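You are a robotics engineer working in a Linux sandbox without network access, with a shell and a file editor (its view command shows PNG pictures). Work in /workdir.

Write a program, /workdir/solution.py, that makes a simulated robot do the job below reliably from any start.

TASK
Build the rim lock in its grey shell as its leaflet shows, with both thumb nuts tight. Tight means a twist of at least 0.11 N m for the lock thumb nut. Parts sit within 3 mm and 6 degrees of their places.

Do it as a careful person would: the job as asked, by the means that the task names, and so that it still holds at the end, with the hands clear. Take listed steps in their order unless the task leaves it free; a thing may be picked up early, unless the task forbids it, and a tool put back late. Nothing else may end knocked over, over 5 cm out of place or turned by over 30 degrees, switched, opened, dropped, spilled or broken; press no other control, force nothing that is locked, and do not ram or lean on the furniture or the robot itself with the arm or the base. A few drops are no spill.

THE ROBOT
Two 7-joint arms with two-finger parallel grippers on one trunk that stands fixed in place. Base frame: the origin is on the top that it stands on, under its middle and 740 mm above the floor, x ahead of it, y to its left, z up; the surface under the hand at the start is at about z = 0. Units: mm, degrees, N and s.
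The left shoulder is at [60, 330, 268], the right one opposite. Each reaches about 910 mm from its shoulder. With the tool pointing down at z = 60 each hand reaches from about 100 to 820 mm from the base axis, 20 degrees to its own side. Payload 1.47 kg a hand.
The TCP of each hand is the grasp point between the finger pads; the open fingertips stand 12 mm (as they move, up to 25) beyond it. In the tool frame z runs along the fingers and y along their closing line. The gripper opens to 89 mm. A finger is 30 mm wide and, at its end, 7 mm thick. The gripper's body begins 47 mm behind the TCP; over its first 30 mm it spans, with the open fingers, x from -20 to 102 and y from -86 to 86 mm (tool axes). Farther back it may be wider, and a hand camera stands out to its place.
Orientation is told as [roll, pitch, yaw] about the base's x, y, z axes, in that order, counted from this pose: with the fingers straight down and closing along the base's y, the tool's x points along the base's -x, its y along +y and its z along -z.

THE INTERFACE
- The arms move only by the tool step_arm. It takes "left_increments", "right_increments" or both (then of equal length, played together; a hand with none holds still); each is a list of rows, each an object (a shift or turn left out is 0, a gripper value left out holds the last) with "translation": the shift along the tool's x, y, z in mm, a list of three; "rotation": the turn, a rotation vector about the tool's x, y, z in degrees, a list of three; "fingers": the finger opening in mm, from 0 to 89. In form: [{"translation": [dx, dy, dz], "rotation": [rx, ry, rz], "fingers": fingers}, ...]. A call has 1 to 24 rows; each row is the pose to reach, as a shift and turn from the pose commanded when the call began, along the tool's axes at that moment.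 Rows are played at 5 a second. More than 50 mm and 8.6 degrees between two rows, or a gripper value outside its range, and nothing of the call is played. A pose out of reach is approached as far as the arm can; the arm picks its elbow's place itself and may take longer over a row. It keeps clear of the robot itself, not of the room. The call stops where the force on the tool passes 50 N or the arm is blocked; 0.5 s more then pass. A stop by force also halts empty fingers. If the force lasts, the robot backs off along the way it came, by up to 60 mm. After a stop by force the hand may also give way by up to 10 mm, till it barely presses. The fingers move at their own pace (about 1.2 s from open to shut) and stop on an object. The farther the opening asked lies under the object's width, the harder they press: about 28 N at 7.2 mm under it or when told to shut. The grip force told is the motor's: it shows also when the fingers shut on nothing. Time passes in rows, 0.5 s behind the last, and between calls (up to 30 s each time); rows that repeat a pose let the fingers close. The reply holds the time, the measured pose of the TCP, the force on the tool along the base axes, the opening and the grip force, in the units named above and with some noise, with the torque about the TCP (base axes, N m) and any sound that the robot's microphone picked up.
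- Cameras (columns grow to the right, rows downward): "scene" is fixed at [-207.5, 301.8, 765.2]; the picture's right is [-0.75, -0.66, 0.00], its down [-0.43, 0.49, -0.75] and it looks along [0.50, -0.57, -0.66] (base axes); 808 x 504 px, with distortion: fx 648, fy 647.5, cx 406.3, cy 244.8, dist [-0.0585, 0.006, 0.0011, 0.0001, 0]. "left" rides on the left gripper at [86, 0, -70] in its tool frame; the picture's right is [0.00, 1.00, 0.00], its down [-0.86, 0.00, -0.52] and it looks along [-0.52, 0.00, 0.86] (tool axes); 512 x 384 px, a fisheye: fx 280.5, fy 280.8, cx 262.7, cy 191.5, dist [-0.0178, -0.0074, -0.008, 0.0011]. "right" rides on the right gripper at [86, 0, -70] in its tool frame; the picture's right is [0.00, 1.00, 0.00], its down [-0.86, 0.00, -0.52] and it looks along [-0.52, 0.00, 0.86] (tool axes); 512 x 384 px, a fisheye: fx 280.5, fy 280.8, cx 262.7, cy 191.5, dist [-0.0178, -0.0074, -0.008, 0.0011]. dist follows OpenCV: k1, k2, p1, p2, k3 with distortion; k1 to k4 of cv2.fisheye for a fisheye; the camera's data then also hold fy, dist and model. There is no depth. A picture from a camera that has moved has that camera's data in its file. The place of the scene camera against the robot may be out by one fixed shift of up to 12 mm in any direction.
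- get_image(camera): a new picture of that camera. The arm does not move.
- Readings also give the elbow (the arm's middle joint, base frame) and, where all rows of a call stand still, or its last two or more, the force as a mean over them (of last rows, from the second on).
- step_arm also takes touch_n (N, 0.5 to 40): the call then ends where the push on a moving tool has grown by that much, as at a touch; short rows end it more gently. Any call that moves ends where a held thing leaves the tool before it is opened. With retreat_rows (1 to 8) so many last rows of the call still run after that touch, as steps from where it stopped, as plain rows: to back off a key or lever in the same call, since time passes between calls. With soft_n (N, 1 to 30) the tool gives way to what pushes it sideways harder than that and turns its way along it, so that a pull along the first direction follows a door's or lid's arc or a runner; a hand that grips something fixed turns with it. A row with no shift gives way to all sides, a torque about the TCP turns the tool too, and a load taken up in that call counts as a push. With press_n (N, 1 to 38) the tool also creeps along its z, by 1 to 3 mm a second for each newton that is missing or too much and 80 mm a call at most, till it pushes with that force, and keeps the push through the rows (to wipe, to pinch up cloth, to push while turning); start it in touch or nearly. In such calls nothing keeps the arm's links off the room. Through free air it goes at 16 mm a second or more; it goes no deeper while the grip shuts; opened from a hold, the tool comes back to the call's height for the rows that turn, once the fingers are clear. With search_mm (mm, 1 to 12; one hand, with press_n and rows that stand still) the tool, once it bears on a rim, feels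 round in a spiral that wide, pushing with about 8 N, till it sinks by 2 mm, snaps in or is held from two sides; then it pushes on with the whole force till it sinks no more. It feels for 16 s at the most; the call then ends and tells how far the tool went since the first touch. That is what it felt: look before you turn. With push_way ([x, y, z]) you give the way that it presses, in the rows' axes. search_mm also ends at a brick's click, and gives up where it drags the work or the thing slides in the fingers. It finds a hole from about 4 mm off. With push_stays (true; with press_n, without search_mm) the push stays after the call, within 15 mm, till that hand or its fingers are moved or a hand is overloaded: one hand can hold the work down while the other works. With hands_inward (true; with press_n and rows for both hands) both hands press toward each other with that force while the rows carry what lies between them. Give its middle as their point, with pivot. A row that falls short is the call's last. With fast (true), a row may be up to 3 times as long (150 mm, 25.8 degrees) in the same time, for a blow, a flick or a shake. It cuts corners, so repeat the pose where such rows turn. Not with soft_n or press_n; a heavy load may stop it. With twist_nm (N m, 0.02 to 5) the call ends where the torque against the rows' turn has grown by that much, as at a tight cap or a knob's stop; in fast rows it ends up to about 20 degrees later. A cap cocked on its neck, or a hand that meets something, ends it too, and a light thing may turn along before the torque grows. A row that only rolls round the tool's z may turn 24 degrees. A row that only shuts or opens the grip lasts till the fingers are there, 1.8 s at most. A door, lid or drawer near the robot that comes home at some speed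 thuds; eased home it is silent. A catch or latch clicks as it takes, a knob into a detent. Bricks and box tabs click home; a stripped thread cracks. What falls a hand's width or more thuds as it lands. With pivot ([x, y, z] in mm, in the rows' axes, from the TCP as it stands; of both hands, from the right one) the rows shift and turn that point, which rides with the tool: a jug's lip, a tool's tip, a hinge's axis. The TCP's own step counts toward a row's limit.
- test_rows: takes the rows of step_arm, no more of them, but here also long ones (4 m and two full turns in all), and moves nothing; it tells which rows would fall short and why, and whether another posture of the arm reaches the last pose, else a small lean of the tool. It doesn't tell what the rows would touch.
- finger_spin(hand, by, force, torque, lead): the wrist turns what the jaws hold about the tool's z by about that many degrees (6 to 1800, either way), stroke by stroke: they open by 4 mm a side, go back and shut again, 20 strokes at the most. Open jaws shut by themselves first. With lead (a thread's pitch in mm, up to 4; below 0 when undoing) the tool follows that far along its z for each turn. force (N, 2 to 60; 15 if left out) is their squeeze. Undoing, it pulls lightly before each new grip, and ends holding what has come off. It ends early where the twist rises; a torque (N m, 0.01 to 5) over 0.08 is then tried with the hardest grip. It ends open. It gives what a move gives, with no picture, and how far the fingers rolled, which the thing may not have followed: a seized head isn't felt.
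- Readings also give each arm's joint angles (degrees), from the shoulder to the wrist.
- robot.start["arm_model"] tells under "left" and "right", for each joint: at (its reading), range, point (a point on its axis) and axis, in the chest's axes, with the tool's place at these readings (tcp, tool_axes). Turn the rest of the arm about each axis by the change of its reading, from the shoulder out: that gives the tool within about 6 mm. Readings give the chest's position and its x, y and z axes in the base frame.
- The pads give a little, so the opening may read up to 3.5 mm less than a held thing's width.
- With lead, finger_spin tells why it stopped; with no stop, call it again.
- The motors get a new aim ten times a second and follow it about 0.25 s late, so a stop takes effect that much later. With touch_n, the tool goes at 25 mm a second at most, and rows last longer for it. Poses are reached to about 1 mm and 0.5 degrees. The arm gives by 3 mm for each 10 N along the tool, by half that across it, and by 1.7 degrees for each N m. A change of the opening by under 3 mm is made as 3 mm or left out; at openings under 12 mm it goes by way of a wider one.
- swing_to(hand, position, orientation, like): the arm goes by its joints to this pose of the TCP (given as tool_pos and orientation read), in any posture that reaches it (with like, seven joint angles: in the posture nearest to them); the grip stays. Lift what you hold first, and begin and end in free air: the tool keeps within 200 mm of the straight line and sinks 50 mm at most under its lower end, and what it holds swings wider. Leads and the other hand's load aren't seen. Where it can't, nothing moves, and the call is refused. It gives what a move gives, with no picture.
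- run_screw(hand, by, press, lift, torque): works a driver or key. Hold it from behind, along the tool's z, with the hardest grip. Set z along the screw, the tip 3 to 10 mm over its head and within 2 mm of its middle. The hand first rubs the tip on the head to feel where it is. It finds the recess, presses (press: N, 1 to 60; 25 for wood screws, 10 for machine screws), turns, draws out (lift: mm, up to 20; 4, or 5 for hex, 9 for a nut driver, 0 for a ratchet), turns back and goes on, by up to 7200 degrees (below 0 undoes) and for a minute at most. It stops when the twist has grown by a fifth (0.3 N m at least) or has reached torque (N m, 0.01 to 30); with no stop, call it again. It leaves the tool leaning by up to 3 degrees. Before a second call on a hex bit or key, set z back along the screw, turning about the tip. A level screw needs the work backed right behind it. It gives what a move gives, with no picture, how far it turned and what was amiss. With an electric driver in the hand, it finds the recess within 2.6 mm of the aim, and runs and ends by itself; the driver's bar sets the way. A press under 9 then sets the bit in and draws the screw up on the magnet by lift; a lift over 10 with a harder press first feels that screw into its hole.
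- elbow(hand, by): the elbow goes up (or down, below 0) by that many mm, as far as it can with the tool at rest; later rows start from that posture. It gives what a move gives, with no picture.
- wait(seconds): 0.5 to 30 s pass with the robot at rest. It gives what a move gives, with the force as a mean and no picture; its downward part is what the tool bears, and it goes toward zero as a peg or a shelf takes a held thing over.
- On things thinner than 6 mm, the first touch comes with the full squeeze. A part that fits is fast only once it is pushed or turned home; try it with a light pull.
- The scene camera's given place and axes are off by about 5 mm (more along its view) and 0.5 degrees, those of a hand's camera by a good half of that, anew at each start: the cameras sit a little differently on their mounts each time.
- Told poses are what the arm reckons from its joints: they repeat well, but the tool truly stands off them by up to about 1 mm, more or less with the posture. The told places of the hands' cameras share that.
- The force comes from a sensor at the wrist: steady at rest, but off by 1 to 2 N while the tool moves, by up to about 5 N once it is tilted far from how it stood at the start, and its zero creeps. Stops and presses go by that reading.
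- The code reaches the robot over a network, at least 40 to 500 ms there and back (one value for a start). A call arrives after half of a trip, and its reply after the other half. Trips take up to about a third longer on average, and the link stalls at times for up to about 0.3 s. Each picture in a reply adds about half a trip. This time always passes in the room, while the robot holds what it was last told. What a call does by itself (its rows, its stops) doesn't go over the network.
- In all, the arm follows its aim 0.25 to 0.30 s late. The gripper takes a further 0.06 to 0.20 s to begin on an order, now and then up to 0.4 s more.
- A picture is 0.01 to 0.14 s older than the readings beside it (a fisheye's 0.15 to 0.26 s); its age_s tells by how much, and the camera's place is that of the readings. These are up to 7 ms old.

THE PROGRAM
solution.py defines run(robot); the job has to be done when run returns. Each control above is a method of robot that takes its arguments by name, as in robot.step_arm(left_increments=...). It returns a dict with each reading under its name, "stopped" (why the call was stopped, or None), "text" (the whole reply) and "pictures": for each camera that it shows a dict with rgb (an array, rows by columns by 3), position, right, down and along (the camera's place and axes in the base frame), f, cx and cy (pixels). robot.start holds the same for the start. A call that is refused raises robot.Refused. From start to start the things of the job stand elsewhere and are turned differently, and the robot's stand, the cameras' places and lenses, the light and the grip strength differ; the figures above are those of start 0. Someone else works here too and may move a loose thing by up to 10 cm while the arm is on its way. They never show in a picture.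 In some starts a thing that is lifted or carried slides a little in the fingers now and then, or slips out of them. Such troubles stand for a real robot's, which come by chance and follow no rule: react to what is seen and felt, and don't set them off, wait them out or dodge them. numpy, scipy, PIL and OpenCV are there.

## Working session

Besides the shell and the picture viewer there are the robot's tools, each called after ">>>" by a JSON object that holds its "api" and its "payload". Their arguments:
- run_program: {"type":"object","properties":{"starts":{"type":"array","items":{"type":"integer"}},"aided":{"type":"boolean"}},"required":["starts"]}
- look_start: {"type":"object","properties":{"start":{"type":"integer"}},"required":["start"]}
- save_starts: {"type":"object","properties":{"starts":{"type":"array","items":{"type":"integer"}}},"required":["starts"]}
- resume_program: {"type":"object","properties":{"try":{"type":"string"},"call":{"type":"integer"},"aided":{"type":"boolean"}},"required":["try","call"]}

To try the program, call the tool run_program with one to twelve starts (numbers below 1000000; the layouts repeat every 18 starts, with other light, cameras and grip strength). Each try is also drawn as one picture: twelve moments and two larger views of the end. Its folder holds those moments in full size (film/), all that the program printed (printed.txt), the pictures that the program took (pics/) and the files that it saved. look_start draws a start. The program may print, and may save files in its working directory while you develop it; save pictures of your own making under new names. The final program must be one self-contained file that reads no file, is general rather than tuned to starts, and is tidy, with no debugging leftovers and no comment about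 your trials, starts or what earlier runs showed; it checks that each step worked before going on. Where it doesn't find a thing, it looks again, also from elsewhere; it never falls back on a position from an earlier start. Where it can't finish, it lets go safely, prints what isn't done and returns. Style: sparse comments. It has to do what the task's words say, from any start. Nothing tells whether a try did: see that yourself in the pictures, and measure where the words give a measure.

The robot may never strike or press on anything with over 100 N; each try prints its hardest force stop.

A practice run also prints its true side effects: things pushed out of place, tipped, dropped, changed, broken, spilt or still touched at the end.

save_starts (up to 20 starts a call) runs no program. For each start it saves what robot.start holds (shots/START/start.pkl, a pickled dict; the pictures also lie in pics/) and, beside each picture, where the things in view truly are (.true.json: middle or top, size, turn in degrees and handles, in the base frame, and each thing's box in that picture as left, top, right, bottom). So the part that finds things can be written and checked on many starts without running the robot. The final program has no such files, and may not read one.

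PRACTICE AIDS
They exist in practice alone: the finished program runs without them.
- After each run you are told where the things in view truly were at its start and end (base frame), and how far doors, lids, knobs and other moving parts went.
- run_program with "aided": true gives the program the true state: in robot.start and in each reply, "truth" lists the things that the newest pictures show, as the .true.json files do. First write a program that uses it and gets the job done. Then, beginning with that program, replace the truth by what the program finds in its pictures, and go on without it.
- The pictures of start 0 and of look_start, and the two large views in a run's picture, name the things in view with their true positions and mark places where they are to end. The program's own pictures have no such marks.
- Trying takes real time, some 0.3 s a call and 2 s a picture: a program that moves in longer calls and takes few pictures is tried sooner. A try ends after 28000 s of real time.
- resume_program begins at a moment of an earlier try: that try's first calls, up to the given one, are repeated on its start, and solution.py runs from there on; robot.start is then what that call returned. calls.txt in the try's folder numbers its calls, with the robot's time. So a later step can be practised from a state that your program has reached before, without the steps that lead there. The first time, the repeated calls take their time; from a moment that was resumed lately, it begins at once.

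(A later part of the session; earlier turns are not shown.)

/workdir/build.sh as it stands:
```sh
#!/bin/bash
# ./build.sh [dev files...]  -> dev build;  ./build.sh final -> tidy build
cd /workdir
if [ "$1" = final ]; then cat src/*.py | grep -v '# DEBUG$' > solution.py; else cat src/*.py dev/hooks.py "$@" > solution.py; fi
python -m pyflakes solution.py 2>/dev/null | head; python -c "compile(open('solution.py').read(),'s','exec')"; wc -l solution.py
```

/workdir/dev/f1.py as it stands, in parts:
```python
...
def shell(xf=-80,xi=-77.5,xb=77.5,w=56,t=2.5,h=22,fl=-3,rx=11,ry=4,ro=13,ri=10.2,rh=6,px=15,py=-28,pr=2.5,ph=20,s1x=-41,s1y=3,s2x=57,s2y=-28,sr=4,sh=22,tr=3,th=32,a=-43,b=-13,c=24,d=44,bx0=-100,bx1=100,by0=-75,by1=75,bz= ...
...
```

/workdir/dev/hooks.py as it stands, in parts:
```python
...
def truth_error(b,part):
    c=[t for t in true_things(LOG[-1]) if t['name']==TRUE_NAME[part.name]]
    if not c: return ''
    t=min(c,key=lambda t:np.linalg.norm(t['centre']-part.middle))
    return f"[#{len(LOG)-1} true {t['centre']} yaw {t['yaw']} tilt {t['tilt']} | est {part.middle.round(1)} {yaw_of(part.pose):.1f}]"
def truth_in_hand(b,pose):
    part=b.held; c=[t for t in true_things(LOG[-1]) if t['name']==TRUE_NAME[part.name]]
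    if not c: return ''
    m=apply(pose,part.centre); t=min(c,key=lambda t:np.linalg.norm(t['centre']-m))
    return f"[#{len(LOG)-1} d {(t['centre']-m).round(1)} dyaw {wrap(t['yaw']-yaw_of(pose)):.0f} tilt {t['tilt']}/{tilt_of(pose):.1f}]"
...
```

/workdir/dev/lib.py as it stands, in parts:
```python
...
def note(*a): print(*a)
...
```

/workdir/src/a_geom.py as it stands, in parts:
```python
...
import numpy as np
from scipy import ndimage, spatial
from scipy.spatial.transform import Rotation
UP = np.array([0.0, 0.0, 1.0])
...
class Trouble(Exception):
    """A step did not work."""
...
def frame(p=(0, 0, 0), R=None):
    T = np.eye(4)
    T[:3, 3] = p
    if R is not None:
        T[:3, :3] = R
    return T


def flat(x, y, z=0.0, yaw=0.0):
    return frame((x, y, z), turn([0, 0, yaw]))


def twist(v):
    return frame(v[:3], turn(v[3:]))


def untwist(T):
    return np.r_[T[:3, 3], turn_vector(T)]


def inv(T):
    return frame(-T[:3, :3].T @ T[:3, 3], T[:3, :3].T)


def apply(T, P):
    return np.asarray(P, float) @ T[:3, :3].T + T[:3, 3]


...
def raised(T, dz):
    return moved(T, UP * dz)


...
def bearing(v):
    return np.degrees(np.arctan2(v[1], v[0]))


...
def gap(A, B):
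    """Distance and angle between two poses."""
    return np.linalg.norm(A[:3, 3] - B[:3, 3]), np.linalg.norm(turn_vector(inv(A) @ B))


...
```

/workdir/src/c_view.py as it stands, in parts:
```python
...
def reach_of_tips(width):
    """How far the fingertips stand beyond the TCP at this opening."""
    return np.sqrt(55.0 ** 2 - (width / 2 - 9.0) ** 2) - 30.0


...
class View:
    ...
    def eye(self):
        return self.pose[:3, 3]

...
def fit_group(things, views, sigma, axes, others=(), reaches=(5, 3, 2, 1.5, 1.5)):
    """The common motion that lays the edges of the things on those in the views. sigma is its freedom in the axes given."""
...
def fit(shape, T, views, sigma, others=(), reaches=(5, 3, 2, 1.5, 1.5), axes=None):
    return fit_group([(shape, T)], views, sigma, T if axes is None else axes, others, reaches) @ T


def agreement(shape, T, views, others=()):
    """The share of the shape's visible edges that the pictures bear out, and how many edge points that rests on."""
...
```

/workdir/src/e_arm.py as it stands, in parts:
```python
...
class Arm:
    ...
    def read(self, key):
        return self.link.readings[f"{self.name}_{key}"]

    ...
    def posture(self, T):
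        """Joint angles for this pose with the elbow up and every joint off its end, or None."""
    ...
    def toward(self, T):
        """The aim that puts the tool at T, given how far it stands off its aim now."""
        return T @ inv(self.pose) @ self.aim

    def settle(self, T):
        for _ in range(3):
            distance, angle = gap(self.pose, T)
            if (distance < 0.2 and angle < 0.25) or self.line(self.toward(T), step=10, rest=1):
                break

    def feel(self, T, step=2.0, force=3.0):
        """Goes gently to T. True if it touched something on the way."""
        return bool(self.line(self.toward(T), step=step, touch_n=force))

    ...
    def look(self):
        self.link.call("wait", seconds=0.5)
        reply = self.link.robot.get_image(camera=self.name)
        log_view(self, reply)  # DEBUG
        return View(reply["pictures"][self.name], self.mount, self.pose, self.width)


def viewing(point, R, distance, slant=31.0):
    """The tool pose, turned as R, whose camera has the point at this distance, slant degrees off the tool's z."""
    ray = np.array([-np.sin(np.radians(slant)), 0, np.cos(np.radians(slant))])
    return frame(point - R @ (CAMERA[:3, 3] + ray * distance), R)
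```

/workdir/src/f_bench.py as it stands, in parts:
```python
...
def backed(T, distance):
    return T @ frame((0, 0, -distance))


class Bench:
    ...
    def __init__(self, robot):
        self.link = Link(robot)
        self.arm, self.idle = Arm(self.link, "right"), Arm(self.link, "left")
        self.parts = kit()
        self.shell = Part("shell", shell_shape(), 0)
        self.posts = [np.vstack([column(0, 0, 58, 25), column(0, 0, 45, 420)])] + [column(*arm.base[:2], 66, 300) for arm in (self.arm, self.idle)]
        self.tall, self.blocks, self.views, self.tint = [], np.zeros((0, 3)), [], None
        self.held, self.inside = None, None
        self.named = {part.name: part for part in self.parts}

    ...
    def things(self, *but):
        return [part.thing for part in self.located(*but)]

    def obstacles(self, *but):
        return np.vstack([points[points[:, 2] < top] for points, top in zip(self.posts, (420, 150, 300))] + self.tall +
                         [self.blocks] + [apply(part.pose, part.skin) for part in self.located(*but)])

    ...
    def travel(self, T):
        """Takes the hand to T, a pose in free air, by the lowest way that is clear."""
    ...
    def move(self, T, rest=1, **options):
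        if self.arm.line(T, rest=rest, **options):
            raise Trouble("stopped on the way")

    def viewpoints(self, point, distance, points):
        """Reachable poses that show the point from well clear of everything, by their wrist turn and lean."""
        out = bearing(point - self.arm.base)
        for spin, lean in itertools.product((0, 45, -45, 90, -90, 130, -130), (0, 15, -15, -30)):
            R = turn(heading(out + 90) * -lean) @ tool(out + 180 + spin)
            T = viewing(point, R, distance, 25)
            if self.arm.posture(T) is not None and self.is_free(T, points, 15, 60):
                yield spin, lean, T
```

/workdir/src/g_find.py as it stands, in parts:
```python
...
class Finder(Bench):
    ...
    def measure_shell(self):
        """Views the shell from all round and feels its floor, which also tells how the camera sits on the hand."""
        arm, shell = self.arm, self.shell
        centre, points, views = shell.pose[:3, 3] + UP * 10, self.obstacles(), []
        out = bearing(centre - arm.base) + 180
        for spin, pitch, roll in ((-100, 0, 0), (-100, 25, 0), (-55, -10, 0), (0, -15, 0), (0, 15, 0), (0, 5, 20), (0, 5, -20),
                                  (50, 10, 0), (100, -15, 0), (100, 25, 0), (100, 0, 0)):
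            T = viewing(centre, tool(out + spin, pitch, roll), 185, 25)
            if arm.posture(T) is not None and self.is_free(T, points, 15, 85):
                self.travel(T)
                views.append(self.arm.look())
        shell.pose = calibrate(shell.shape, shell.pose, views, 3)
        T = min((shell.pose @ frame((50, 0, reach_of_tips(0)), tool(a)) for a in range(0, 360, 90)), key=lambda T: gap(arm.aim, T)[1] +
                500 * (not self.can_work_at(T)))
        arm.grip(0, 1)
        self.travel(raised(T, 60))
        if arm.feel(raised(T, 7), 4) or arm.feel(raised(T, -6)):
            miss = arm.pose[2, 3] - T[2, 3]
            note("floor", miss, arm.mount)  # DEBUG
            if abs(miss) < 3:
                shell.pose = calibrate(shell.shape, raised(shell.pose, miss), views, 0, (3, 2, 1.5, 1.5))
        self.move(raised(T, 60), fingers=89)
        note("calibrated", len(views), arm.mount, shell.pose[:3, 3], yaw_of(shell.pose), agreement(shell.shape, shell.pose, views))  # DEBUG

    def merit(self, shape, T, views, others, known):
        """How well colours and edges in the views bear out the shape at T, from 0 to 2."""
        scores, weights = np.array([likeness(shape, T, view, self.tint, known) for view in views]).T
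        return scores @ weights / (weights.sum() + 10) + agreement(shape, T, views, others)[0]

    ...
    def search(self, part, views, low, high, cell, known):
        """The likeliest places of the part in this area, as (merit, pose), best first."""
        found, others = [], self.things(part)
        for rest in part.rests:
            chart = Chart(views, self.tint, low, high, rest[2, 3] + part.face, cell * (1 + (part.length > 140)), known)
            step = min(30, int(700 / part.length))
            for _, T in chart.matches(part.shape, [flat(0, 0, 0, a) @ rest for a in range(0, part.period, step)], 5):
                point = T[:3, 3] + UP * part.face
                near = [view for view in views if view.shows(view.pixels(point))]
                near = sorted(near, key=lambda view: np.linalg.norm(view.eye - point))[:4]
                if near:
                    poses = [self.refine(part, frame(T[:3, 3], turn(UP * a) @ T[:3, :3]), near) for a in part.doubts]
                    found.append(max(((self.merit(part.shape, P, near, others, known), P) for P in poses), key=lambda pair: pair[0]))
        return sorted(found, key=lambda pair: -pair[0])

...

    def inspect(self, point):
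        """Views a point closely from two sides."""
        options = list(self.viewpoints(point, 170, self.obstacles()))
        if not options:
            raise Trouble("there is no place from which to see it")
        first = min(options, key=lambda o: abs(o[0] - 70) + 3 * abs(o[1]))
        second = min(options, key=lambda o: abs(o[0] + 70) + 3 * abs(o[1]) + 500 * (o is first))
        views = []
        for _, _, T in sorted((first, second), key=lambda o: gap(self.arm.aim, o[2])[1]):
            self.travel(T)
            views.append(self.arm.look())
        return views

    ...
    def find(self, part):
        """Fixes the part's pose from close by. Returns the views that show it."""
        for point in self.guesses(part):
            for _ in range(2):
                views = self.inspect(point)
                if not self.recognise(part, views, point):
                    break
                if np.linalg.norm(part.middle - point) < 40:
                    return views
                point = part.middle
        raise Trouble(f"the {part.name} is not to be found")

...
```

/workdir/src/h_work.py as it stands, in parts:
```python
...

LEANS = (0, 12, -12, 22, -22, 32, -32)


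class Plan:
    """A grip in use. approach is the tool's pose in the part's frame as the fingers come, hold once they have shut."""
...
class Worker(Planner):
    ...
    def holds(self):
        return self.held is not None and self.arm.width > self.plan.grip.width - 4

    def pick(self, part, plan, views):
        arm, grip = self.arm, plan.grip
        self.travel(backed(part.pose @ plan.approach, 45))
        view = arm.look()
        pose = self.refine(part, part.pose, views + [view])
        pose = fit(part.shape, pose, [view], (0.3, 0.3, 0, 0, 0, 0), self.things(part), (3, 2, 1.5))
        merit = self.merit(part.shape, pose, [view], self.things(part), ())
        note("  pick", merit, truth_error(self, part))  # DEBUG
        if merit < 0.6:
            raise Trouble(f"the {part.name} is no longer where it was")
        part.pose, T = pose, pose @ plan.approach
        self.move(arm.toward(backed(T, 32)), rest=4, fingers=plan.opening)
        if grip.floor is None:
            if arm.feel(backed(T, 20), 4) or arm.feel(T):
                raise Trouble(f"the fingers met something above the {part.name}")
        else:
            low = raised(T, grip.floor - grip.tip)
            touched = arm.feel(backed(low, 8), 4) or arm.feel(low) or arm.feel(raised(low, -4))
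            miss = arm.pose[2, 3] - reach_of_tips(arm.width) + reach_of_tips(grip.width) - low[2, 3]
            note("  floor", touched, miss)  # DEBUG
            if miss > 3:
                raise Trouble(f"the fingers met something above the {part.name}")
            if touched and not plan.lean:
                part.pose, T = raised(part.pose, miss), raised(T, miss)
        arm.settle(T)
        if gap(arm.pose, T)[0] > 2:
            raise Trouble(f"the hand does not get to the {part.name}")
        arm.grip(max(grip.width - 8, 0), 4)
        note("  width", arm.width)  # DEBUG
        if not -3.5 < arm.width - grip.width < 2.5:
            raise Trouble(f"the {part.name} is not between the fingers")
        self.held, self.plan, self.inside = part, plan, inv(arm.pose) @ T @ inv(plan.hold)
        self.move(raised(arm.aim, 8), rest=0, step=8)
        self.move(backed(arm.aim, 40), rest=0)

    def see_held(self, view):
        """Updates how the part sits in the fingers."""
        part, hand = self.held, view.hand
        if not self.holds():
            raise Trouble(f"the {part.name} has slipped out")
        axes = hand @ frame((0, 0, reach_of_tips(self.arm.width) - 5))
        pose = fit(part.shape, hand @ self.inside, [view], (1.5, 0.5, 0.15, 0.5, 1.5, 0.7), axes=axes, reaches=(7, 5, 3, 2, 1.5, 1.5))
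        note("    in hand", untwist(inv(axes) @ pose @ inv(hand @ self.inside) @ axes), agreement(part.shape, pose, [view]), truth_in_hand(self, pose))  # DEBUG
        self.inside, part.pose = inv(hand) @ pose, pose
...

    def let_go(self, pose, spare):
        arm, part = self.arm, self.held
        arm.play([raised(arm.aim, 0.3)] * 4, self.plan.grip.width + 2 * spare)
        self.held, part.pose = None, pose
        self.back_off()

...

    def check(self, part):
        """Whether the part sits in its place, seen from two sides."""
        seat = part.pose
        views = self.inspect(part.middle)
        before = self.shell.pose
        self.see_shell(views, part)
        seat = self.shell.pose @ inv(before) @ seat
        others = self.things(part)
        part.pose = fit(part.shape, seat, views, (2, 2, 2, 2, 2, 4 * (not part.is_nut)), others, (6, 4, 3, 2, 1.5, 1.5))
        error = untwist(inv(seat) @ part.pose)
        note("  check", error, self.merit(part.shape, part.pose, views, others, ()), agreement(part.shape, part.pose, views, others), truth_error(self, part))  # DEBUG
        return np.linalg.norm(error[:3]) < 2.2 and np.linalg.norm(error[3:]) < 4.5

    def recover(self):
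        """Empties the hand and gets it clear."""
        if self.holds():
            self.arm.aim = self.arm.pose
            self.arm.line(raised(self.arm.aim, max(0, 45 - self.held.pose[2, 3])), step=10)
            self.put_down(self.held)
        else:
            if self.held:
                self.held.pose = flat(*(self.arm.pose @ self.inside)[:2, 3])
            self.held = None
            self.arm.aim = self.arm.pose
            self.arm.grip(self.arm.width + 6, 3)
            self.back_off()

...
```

View /workdir/v/a.png

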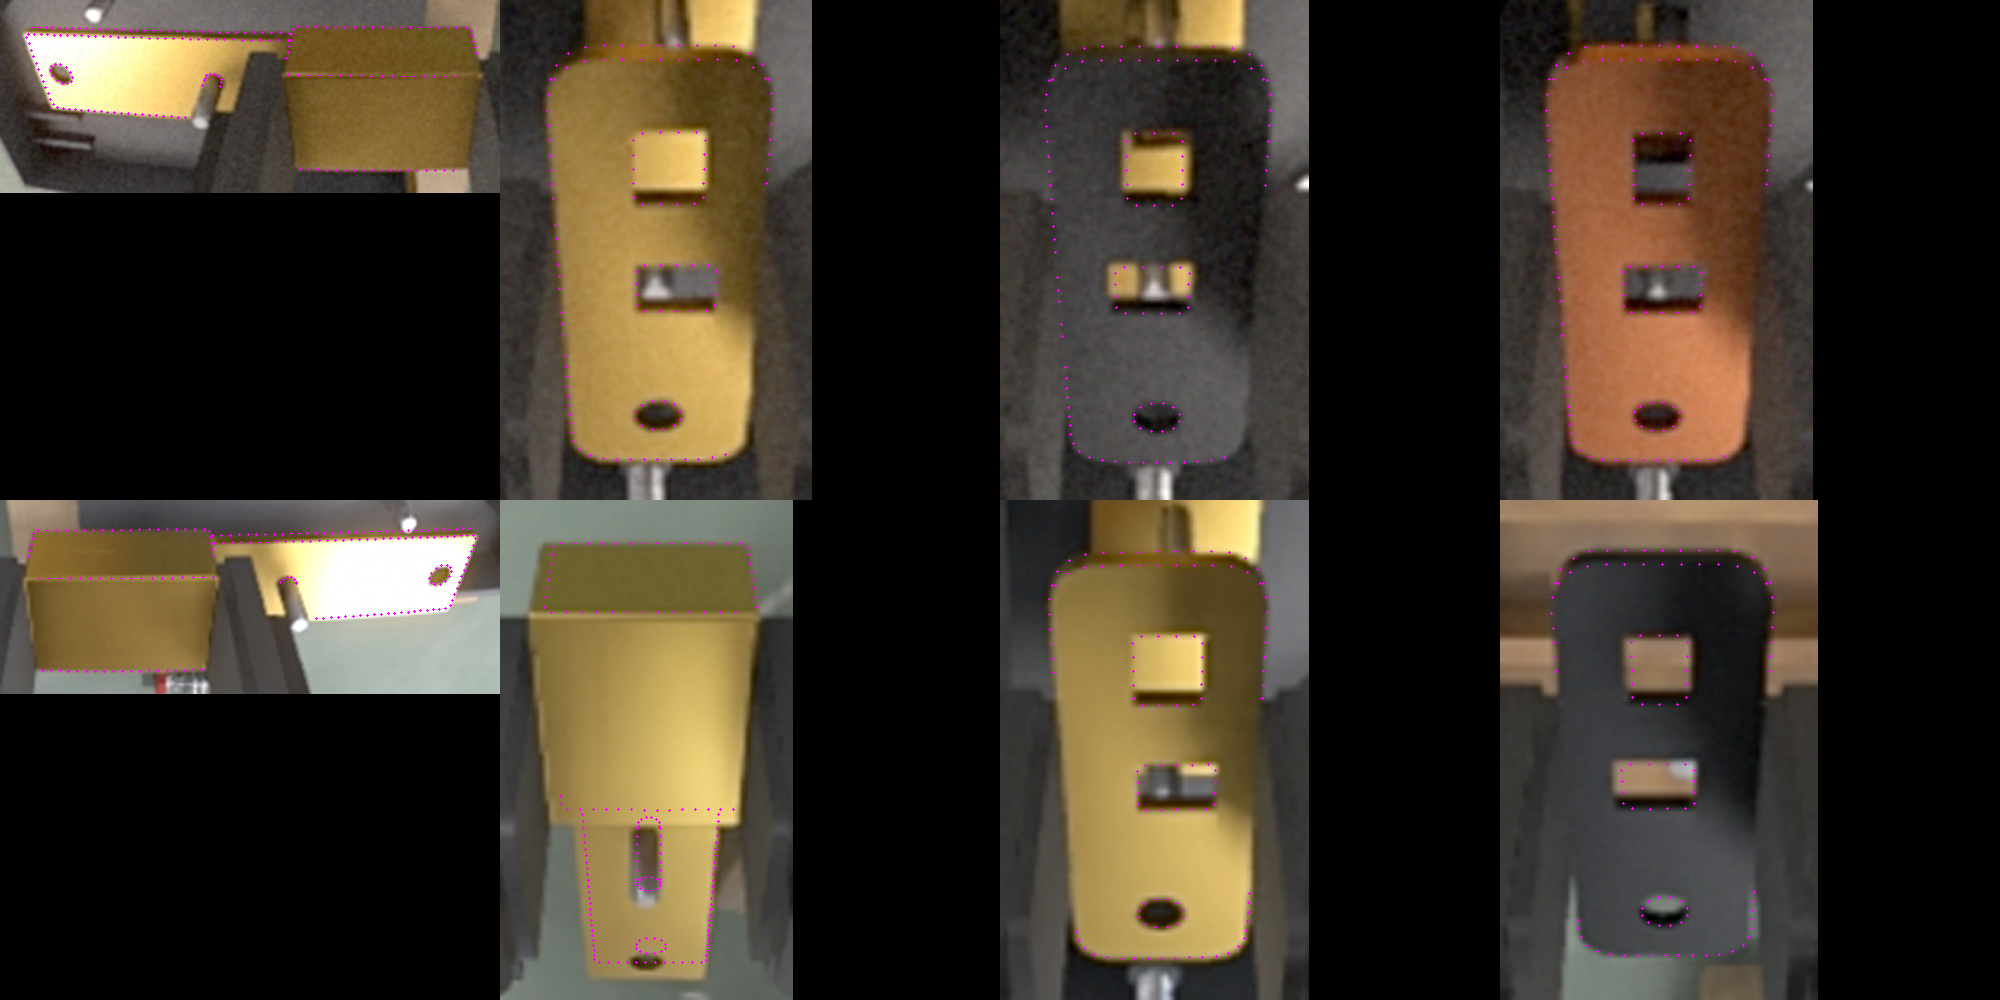

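```bash
cd /workdir && python - <<'E'
p='src/a_geom.py'; s=open(p).read()
s=s.replace('''def inv(T):
    return frame(-T[:3, :3].T @ T[:3, 3], T[:3, :3].T)


''','').replace("from scipy import ndimage","from numpy.linalg import inv\nfrom scipy import ndimage")
open(p,'w').write(s)

p='src/f_bench.py'; s=open(p).read()
s=s.replace("        self.held, self.inside = None, None\n","        self.held, self.inside, self.table = None, None, 0.0\n")
s=s.replace("def viewpoints(self, point, distance, points):","def viewpoints(self, point, distance, points, slant=25):").replace("T = viewing(point, R, distance, 25)\n            if self.arm.posture","T = viewing(point, R, distance, slant)\n            if self.arm.posture")
open(p,'w').write(s)

p='src/g_find.py'; s=open(p).read()
s=s.replace("        self.move(raised(T, 60), fingers=89)\n","        self.move(raised(T, 60), fingers=89)\n        self.table = shell.pose[2, 3] - 22\n")
s=s.replace("[flat(0, 0, 0, a) @ rest for a in","[flat(0, 0, self.table, a) @ rest for a in")
s=s.replace('''    def inspect(self, point):
        """Views a point closely from two sides."""
        options = list(self.viewpoints(point, 170, self.obstacles()))
''','''    def inspect(self, point, low=False):
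        """Views a point closely from two sides."""
        points = self.obstacles()
        options = low and list(self.viewpoints(point - UP * 15, 195, points, 42)) or list(self.viewpoints(point, 170, points))
''')
s=s.replace("views = self.inspect(point)\n                if not self.recognise","views = self.inspect(point, part.period == 90)\n                if not self.recognise")
open(p,'w').write(s)

p='src/h_work.py'; s=open(p).read()
a=s.index("        self.held, self.plan, self.inside = part, plan, inv(arm.pose) @ T @ inv(plan.hold)")
b=s.index("    def let_go(self")
s=s[:a]+'''        view = arm.look()
        axes = flat(*apply(view.hand, UP * reach_of_tips(arm.width)), bearing(view.hand[:3, 1]) - 90)
        tilt, spin = part.tilts / 3, {1: 0, 90: 6}.get(part.period, 1.5)
        part.pose = fit(part.shape, T @ inv(plan.hold), [view], (0.3, 0.5, 0, tilt, tilt, spin), axes=axes, reaches=(4, 3, 2, 1.5))
        self.held, self.plan, self.inside = part, plan, inv(view.hand) @ part.pose
        self.match = agreement(part.shape, part.pose, [view])[0]
        note("  gripped", untwist(inv(axes) @ part.pose @ plan.hold @ inv(T) @ axes), self.match, truth_in_hand(self, part.pose))  # DEBUG
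        self.move(raised(arm.aim, 8), rest=0, step=8)
        self.move(backed(arm.aim, 40), rest=0)

    def see_held(self, view):
        """Follows the part where it has plainly slid in the fingers. False if it can't be made out."""
        part, hand = self.held, view.hand
        if not self.holds():
            raise Trouble(f"the {part.name} has slipped out")
        axes, kept = hand @ frame((0, 0, reach_of_tips(self.arm.width) - 5)), hand @ self.inside
        part.pose, best = kept, agreement(part.shape, kept, [view])[0]
        starts = [np.zeros(6)]
        if best < 0.6 * self.match:
            starts += [np.array([x, 0, z, 0, a, 0]) for x in (0, 3, -3) for z in (0, 3) for a in (0, 6, -6, 14, -14)]
        for k, start in enumerate(starts):
            pose = fit(part.shape, axes @ twist(start) @ inv(axes) @ kept, [view], (2, 0.3, 1, 0.3, 3, 0.3), axes=axes, reaches=(6, 4, 3, 2, 1.5, 1.5))
            match = agreement(part.shape, pose, [view])[0]
            if match > best + 0.12 and np.abs(apply(pose, part.skin) - apply(kept, part.skin)).max() > 1.0:
                part.pose, best = pose, match - 0.1
            note("    in hand", k, best, match, untwist(inv(axes) @ pose @ inv(kept) @ axes), part.pose is not kept, truth_in_hand(self, part.pose)) if k == 0 or part.pose is pose else 0  # DEBUG
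        self.inside = inv(hand) @ part.pose
        return agreement(part.shape, part.pose, [view])[0] > 0.45 * self.match

    def see_shell(self, view):
        """Where the shell appears from the arm's present posture."""
        others = [part.thing for part in self.parts if part.seated or part is self.held]
        self.drift = fit_group([self.shell.thing], [view], (0.3, 0.3, 0, 0, 0, 0.05), self.shell.pose, others, (3, 2, 1.5))
        note("    shell", untwist(inv(self.shell.pose) @ self.drift @ self.shell.pose), agreement(self.shell.shape, self.drift @ self.shell.pose, [view], others))  # DEBUG

    def target(self):
        part, seat = self.held, self.plan.seat
        if part.period == 90:
            follower = self.named["follower"]
            return follower.pose @ inv(follower.seat) @ seat
        return self.shell.pose @ seat

    def over(self, height, nudge=(0, 0, 0)):
        """The tool's pose that holds the part this high over its seat."""
        return self.drift @ self.target() @ flat(*nudge[:2], height, nudge[2]) @ inv(self.inside)

    def line_up(self, part, heights):
        arm = self.arm
        for k, height in enumerate(heights):
            self.move(arm.toward(self.over(height)), rest=0)
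            view = arm.look()
            if not self.see_held(view) or gap(self.inside, inv(self.plan.hold))[1] > 9 + 50 * (part.period == 90):
                raise Trouble(f"the {part.name} has turned in the fingers")
            self.see_shell(view)
            if k and gap(arm.pose, self.over(height))[0] < 0.5:
                break
        arm.settle(self.over(heights[-1]))

    def height(self):
        return self.arm.pose[2, 3] - self.over(0)[2, 3]

    def lower(self, part, nudge):
        """Lowers the part until it bears on something. True if it is far enough down."""
        arm = self.arm
        for force in (3, 5):
            arm.feel(self.over(-3, nudge), force=force)
            note("  down", nudge, self.height(), untwist(inv(self.over(0, nudge)) @ arm.pose)[:2], arm.force)  # DEBUG
            if not self.holds():
                raise Trouble(f"the {part.name} has slipped out")
            if self.height() < part.drop + 1.3:
                return True
        return False

    def set_in(self, part):
        arm, near = self.arm, part.clears + 4
        self.drift = np.eye(4)
        self.travel(self.over(max(near + 15, 45 - part.seat[2, 3])))
        self.line_up(part, (near + 15, near, near))
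        for k, nudge in enumerate(TWISTS if part.period == 90 else NUDGES):
            if k:
                self.move(raised(arm.aim, 3), step=3)
                if k % 2:
                    self.see_held(arm.look())
                arm.settle(self.over(self.height(), nudge))
            if self.lower(part, nudge):
                return
        raise Trouble(f"the {part.name} does not go in")

'''+s[b:]
s=s.replace('''LEANS = (0, 12, -12, 22, -22, 32, -32)
''','''LEANS = (0, 12, -12, 22, -22, 32, -32)
NUDGES = [(0, 0, 0)] + [(x * r, y * r, 0) for r in (0.8, 1.5) for x, y in ((0, 1), (0, -1), (1, 0), (-1, 0))]
TWISTS = [(0, 0, 0), (0, 0, 7), (0, 0, -7)] + NUDGES[1:5] + [(0, 0, a * side) for a in (15, 23, 31, 39) for side in (1, -1)]
''')
a=s.index("    def check(self, part):"); b=s.index("    def recover(self)")
s=s[:a]+'''    def check(self, part):
        """Whether the part sits in its place, seen from two sides."""
        seat = part.pose
        views = self.inspect(part.middle)
        others = self.things(part)
        part.pose = fit(part.shape, seat, views, (2, 2, 0.7, 1, 1, 4 * (not part.is_nut)), others, (5, 4, 3, 2, 1.5, 1.5))
        error = untwist(inv(seat) @ part.pose)
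        note("  check", error, self.merit(part.shape, part.pose, views, others, ()), agreement(part.shape, part.pose, views, others), truth_error(self, part))  # DEBUG
        return np.linalg.norm(error[:3]) < 2.2 and np.linalg.norm(error[3:]) < 4.5

'''+s[b:]
open(p,'w').write(s)
E
./build.sh
```

```text
1562 solution.py
```

>>> {"api": "run_program", "payload": {"starts": [0,1,2,3], "aided": true}}

```text
start 0: the program ran to its end; ended at 1677 s after 1061 calls; force stops 0; side effects: none; picture: runs/017_start0/film.png
truly, at the start (base frame, mm): dead bolt middle [433.0, -25.0, 9.0], turned 108.0 degrees; brass lock lever middle [311.0, -31.0, 18.0], turned -94.0 degrees; black lock lever middle [267.0, -28.0, 18.0], turned -93.0 degrees; copper lock lever middle [215.0, -30.0, 18.0], turned -90.0 degrees; latch bolt middle [383.0, 102.0, 9.0], turned -177.0 degrees; lock follower middle [146.0, -34.0, 10.0], turned 1.0 degrees; latch spring middle [240.0, -199.0, 5.0], turned -176.0 degrees; lock cover middle [264.0, -562.0, 15.0], turned 2.0 degrees; door knob middle [178.0, -286.0, 38.0], turned -8.0 degrees; lock thumb nut middle [235.0, -358.0, 7.0], turned -152.0 degrees; lock thumb nut middle [242.0, -303.0, 7.0], turned -34.0 degrees; rim lock leaflet middle [616.0, -192.0, 133.0], turned -90.0 degrees; brass cover plate middle [390.0, 315.0, 20.0], turned -90.0 degrees
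truly, at the end (base frame, mm): dead bolt middle [322.0, -219.0, 31.0], turned -90.0 degrees; brass lock lever middle [322.0, -244.0, 27.0], turned -89.0 degrees; black lock lever middle [323.0, -244.0, 30.0], turned -91.0 degrees; copper lock lever middle [322.0, -243.0, 33.0], turned -89.0 degrees; latch bolt middle [379.0, -223.0, 31.0], turned -90.0 degrees; latch spring middle [384.0, -305.0, 27.0], turned -91.0 degrees; lock cover middle [350.0, -250.0, 50.0], turned -90.0 degrees; door knob middle [355.0, -262.0, 64.0], turned -6.0 degrees; lock thumb nut middle [322.0, -308.0, 52.0], turned -164.0 degrees; lock thumb nut middle [353.0, -210.0, 52.0], turned -15.0 degrees; rim lock leaflet middle [616.0, -192.0, 133.0], turned -90.0 degrees; black dimmer knob middle [225.0, 390.0, 17.0], turned -90.0 degrees
the latch bolt does not go in; trying again
the latch bolt does not go in; trying again
the latch bolt does not go in; trying again
the latch bolt does not go in; trying again

start 1: the program ran to its end; ended at 810 s after 549 calls; force stops 0; side effects: none; picture: runs/017_start1/film.png
truly, at the start (base frame, mm): dead bolt middle [376.0, 106.0, 9.0], turned 60.0 degrees; brass lock lever middle [325.0, -30.0, 18.0], turned -90.0 degrees; black lock lever middle [269.0, -21.0, 18.0], turned -92.0 degrees; copper lock lever middle [214.0, -24.0, 18.0], turned -81.0 degrees; latch bolt middle [417.0, -108.0, 9.0], turned -167.0 degrees; lock follower middle [149.0, -65.0, 10.0], turned 146.0 degrees; latch spring middle [216.0, -216.0, 5.0], turned -97.0 degrees; lock cover middle [377.0, -500.0, 20.0], turned -79.0 degrees; door knob middle [197.0, -139.0, 38.0], turned -85.0 degrees; lock thumb nut middle [119.0, -217.0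, 7.0], turned -146.0 degrees; lock thumb nut middle [458.0, -293.0, 7.0], turned -113.0 degrees; rim lock leaflet middle [609.0, -335.0, 133.0], turned -86.0 degrees; brass cover plate middle [390.0, 315.0, 20.0], turned -90.0 degrees
truly, at the end (base frame, mm): dead bolt middle [322.0, -220.0, 31.0], turned -90.0 degrees; brass lock lever middle [322.0, -243.0, 27.0], turned -90.0 degrees; black lock lever middle [322.0, -243.0, 30.0], turned -91.0 degrees; copper lock lever middle [322.0, -243.0, 33.0], turned -89.0 degrees; latch bolt middle [379.0, -223.0, 31.0], turned -90.0 degrees; lock follower middle [360.0, -261.0, 32.0], turned -76.0 degrees; latch spring middle [383.0, -305.0, 27.0], turned -90.0 degrees; lock cover middle [350.0, -250.0, 50.0], turned -89.0 degrees; door knob middle [197.0, -139.0, 38.0], turned -85.0 degrees; lock thumb nut middle [103.0, -120.0, 7.0], turned -142.0 degrees; lock thumb nut middle [458.0, -293.0, 7.0], turned -113.0 degrees; yellow dimmer knob middle [225.0, 286.0, 17.0], turned -90.0 degrees; black dimmer knob middle [225.0, 390.0, 17.0], turned -90.0 degrees
the first thumb nut is not between the fingers; trying again
no clear way; trying again
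no clear way; trying again
no clear way; trying again
no clear way; trying again
no clear way; trying again
no clear way; trying again
no clear way; trying again
Not done: the first thumb nut is not in its place.

start 2: the program ran to its end; ended at 671 s after 451 calls; force stops 1, the hardest at 73 N; side effects: rl spring is still touched; picture: runs/017_start2/film.png
truly, at the start (base frame, mm): dead bolt middle [463.0, -216.0, 9.0], turned 107.0 degrees; brass lock lever middle [322.0, -33.0, 18.0], turned -88.0 degrees; black lock lever middle [266.0, -28.0, 18.0], turned -90.0 degrees; copper lock lever middle [215.0, -30.0, 18.0], turned -90.0 degrees; latch bolt middle [211.0, 122.0, 9.0], turned 147.0 degrees; lock follower middle [252.0, -354.0, 10.0], turned -141.0 degrees; latch spring middle [218.0, -297.0, 5.0], turned 170.0 degrees; lock cover middle [247.0, -556.0, 16.0], turned -5.0 degrees; door knob middle [460.0, -396.0, 38.0], turned 126.0 degrees; lock thumb nut middle [397.0, -615.0, 7.0], turned -155.0 degrees; lock thumb nut middle [138.0, -232.0, 7.0], turned 47.0 degrees; rim lock leaflet middle [626.0, -241.0, 133.0], turned -90.0 degrees
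truly, at the end (base frame, mm): dead bolt middle [322.0, -219.0, 31.0], turned -90.0 degrees; brass lock lever middle [321.0, -243.0, 27.0], turned -88.0 degrees; black lock lever middle [322.0, -243.0, 30.0], turned -90.0 degrees; copper lock lever middle [322.0, -242.0, 33.0], turned -90.0 degrees; latch bolt middle [379.0, -223.0, 31.0], turned -90.0 degrees; lock follower middle [252.0, -354.0, 10.0], turned -141.0 degrees; latch spring middle [139.0, 43.0, 45.0], turned -120.0 degrees; lock cover middle [247.0, -556.0, 16.0], turned -5.0 degrees; door knob middle [460.0, -396.0, 38.0], turned 126.0 degrees; lock thumb nut middle [397.0, -615.0, 7.0], turned -155.0 degrees; lock thumb nut middle [138.0, -232.0, 7.0], turned 47.0 degrees; yellow dimmer knob middle [225.0, 286.0, 17.0], turned -90.0 degrees; blue dimmer knob middle [225.0, 338.0, 17.0], turned -90.0 degrees; black dimmer knob middle [225.0, 390.0, 17.0], turned -90.0 degrees; brass cover plate middle [390.0, 315.0, 20.0], turned -90.0 degrees
the fingers met something above the dead bolt; trying again
the latch spring does not go in; trying again
Not done: there is no room for the latch spring.

start 3: the program ran to its end; ended at 1178 s after 656 calls; force stops 0; side effects: none; picture: runs/017_start3/film.png
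truly, at the start (base frame, mm): dead bolt middle [264.0, 81.0, 9.0], turned -143.0 degrees; brass lock lever middle [316.0, -29.0, 18.0], turned -98.0 degrees; black lock lever middle [260.0, -35.0, 18.0], turned -83.0 degrees; copper lock lever middle [215.0, -30.0, 18.0], turned -90.0 degrees; latch bolt middle [123.0, -188.0, 9.0], turned -1.0 degrees; lock follower middle [466.0, -162.0, 10.0], turned 49.0 degrees; latch spring middle [189.0, -586.0, 5.0], turned 72.0 degrees; lock cover middle [382.0, -521.0, 19.0], turned -29.0 degrees; door knob middle [460.0, -385.0, 38.0], turned -147.0 degrees; lock thumb nut middle [227.0, -344.0, 7.0], turned 120.0 degrees; lock thumb nut middle [225.0, -258.0, 7.0], turned 22.0 degrees; rim lock leaflet middle [619.0, -250.0, 133.0], turned -90.0 degrees
truly, at the end (base frame, mm): dead bolt middle [322.0, -219.0, 31.0], turned -90.0 degrees; brass lock lever middle [321.0, -243.0, 27.0], turned -88.0 degrees; black lock lever middle [322.0, -243.0, 30.0], turned -90.0 degrees; copper lock lever middle [322.0, -243.0, 33.0], turned -90.0 degrees; latch bolt middle [378.0, -223.0, 31.0], turned -90.0 degrees; lock follower middle [361.0, -262.0, 32.0], turned -91.0 degrees; latch spring middle [383.0, -306.0, 27.0], turned -91.0 degrees; lock cover middle [350.0, -250.0, 50.0], turned -89.0 degrees; door knob middle [354.0, -262.0, 64.0], turned -91.0 degrees; lock thumb nut middle [322.0, -308.0, 52.0], turned 103.0 degrees; lock thumb nut middle [353.0, -210.0, 52.0], turned 27.0 degrees; rim lock leaflet middle [619.0, -250.0, 133.0], turned -90.0 degrees; black dimmer knob middle [225.0, 390.0, 17.0], turned -90.0 degrees
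stopped on the way; trying again
```

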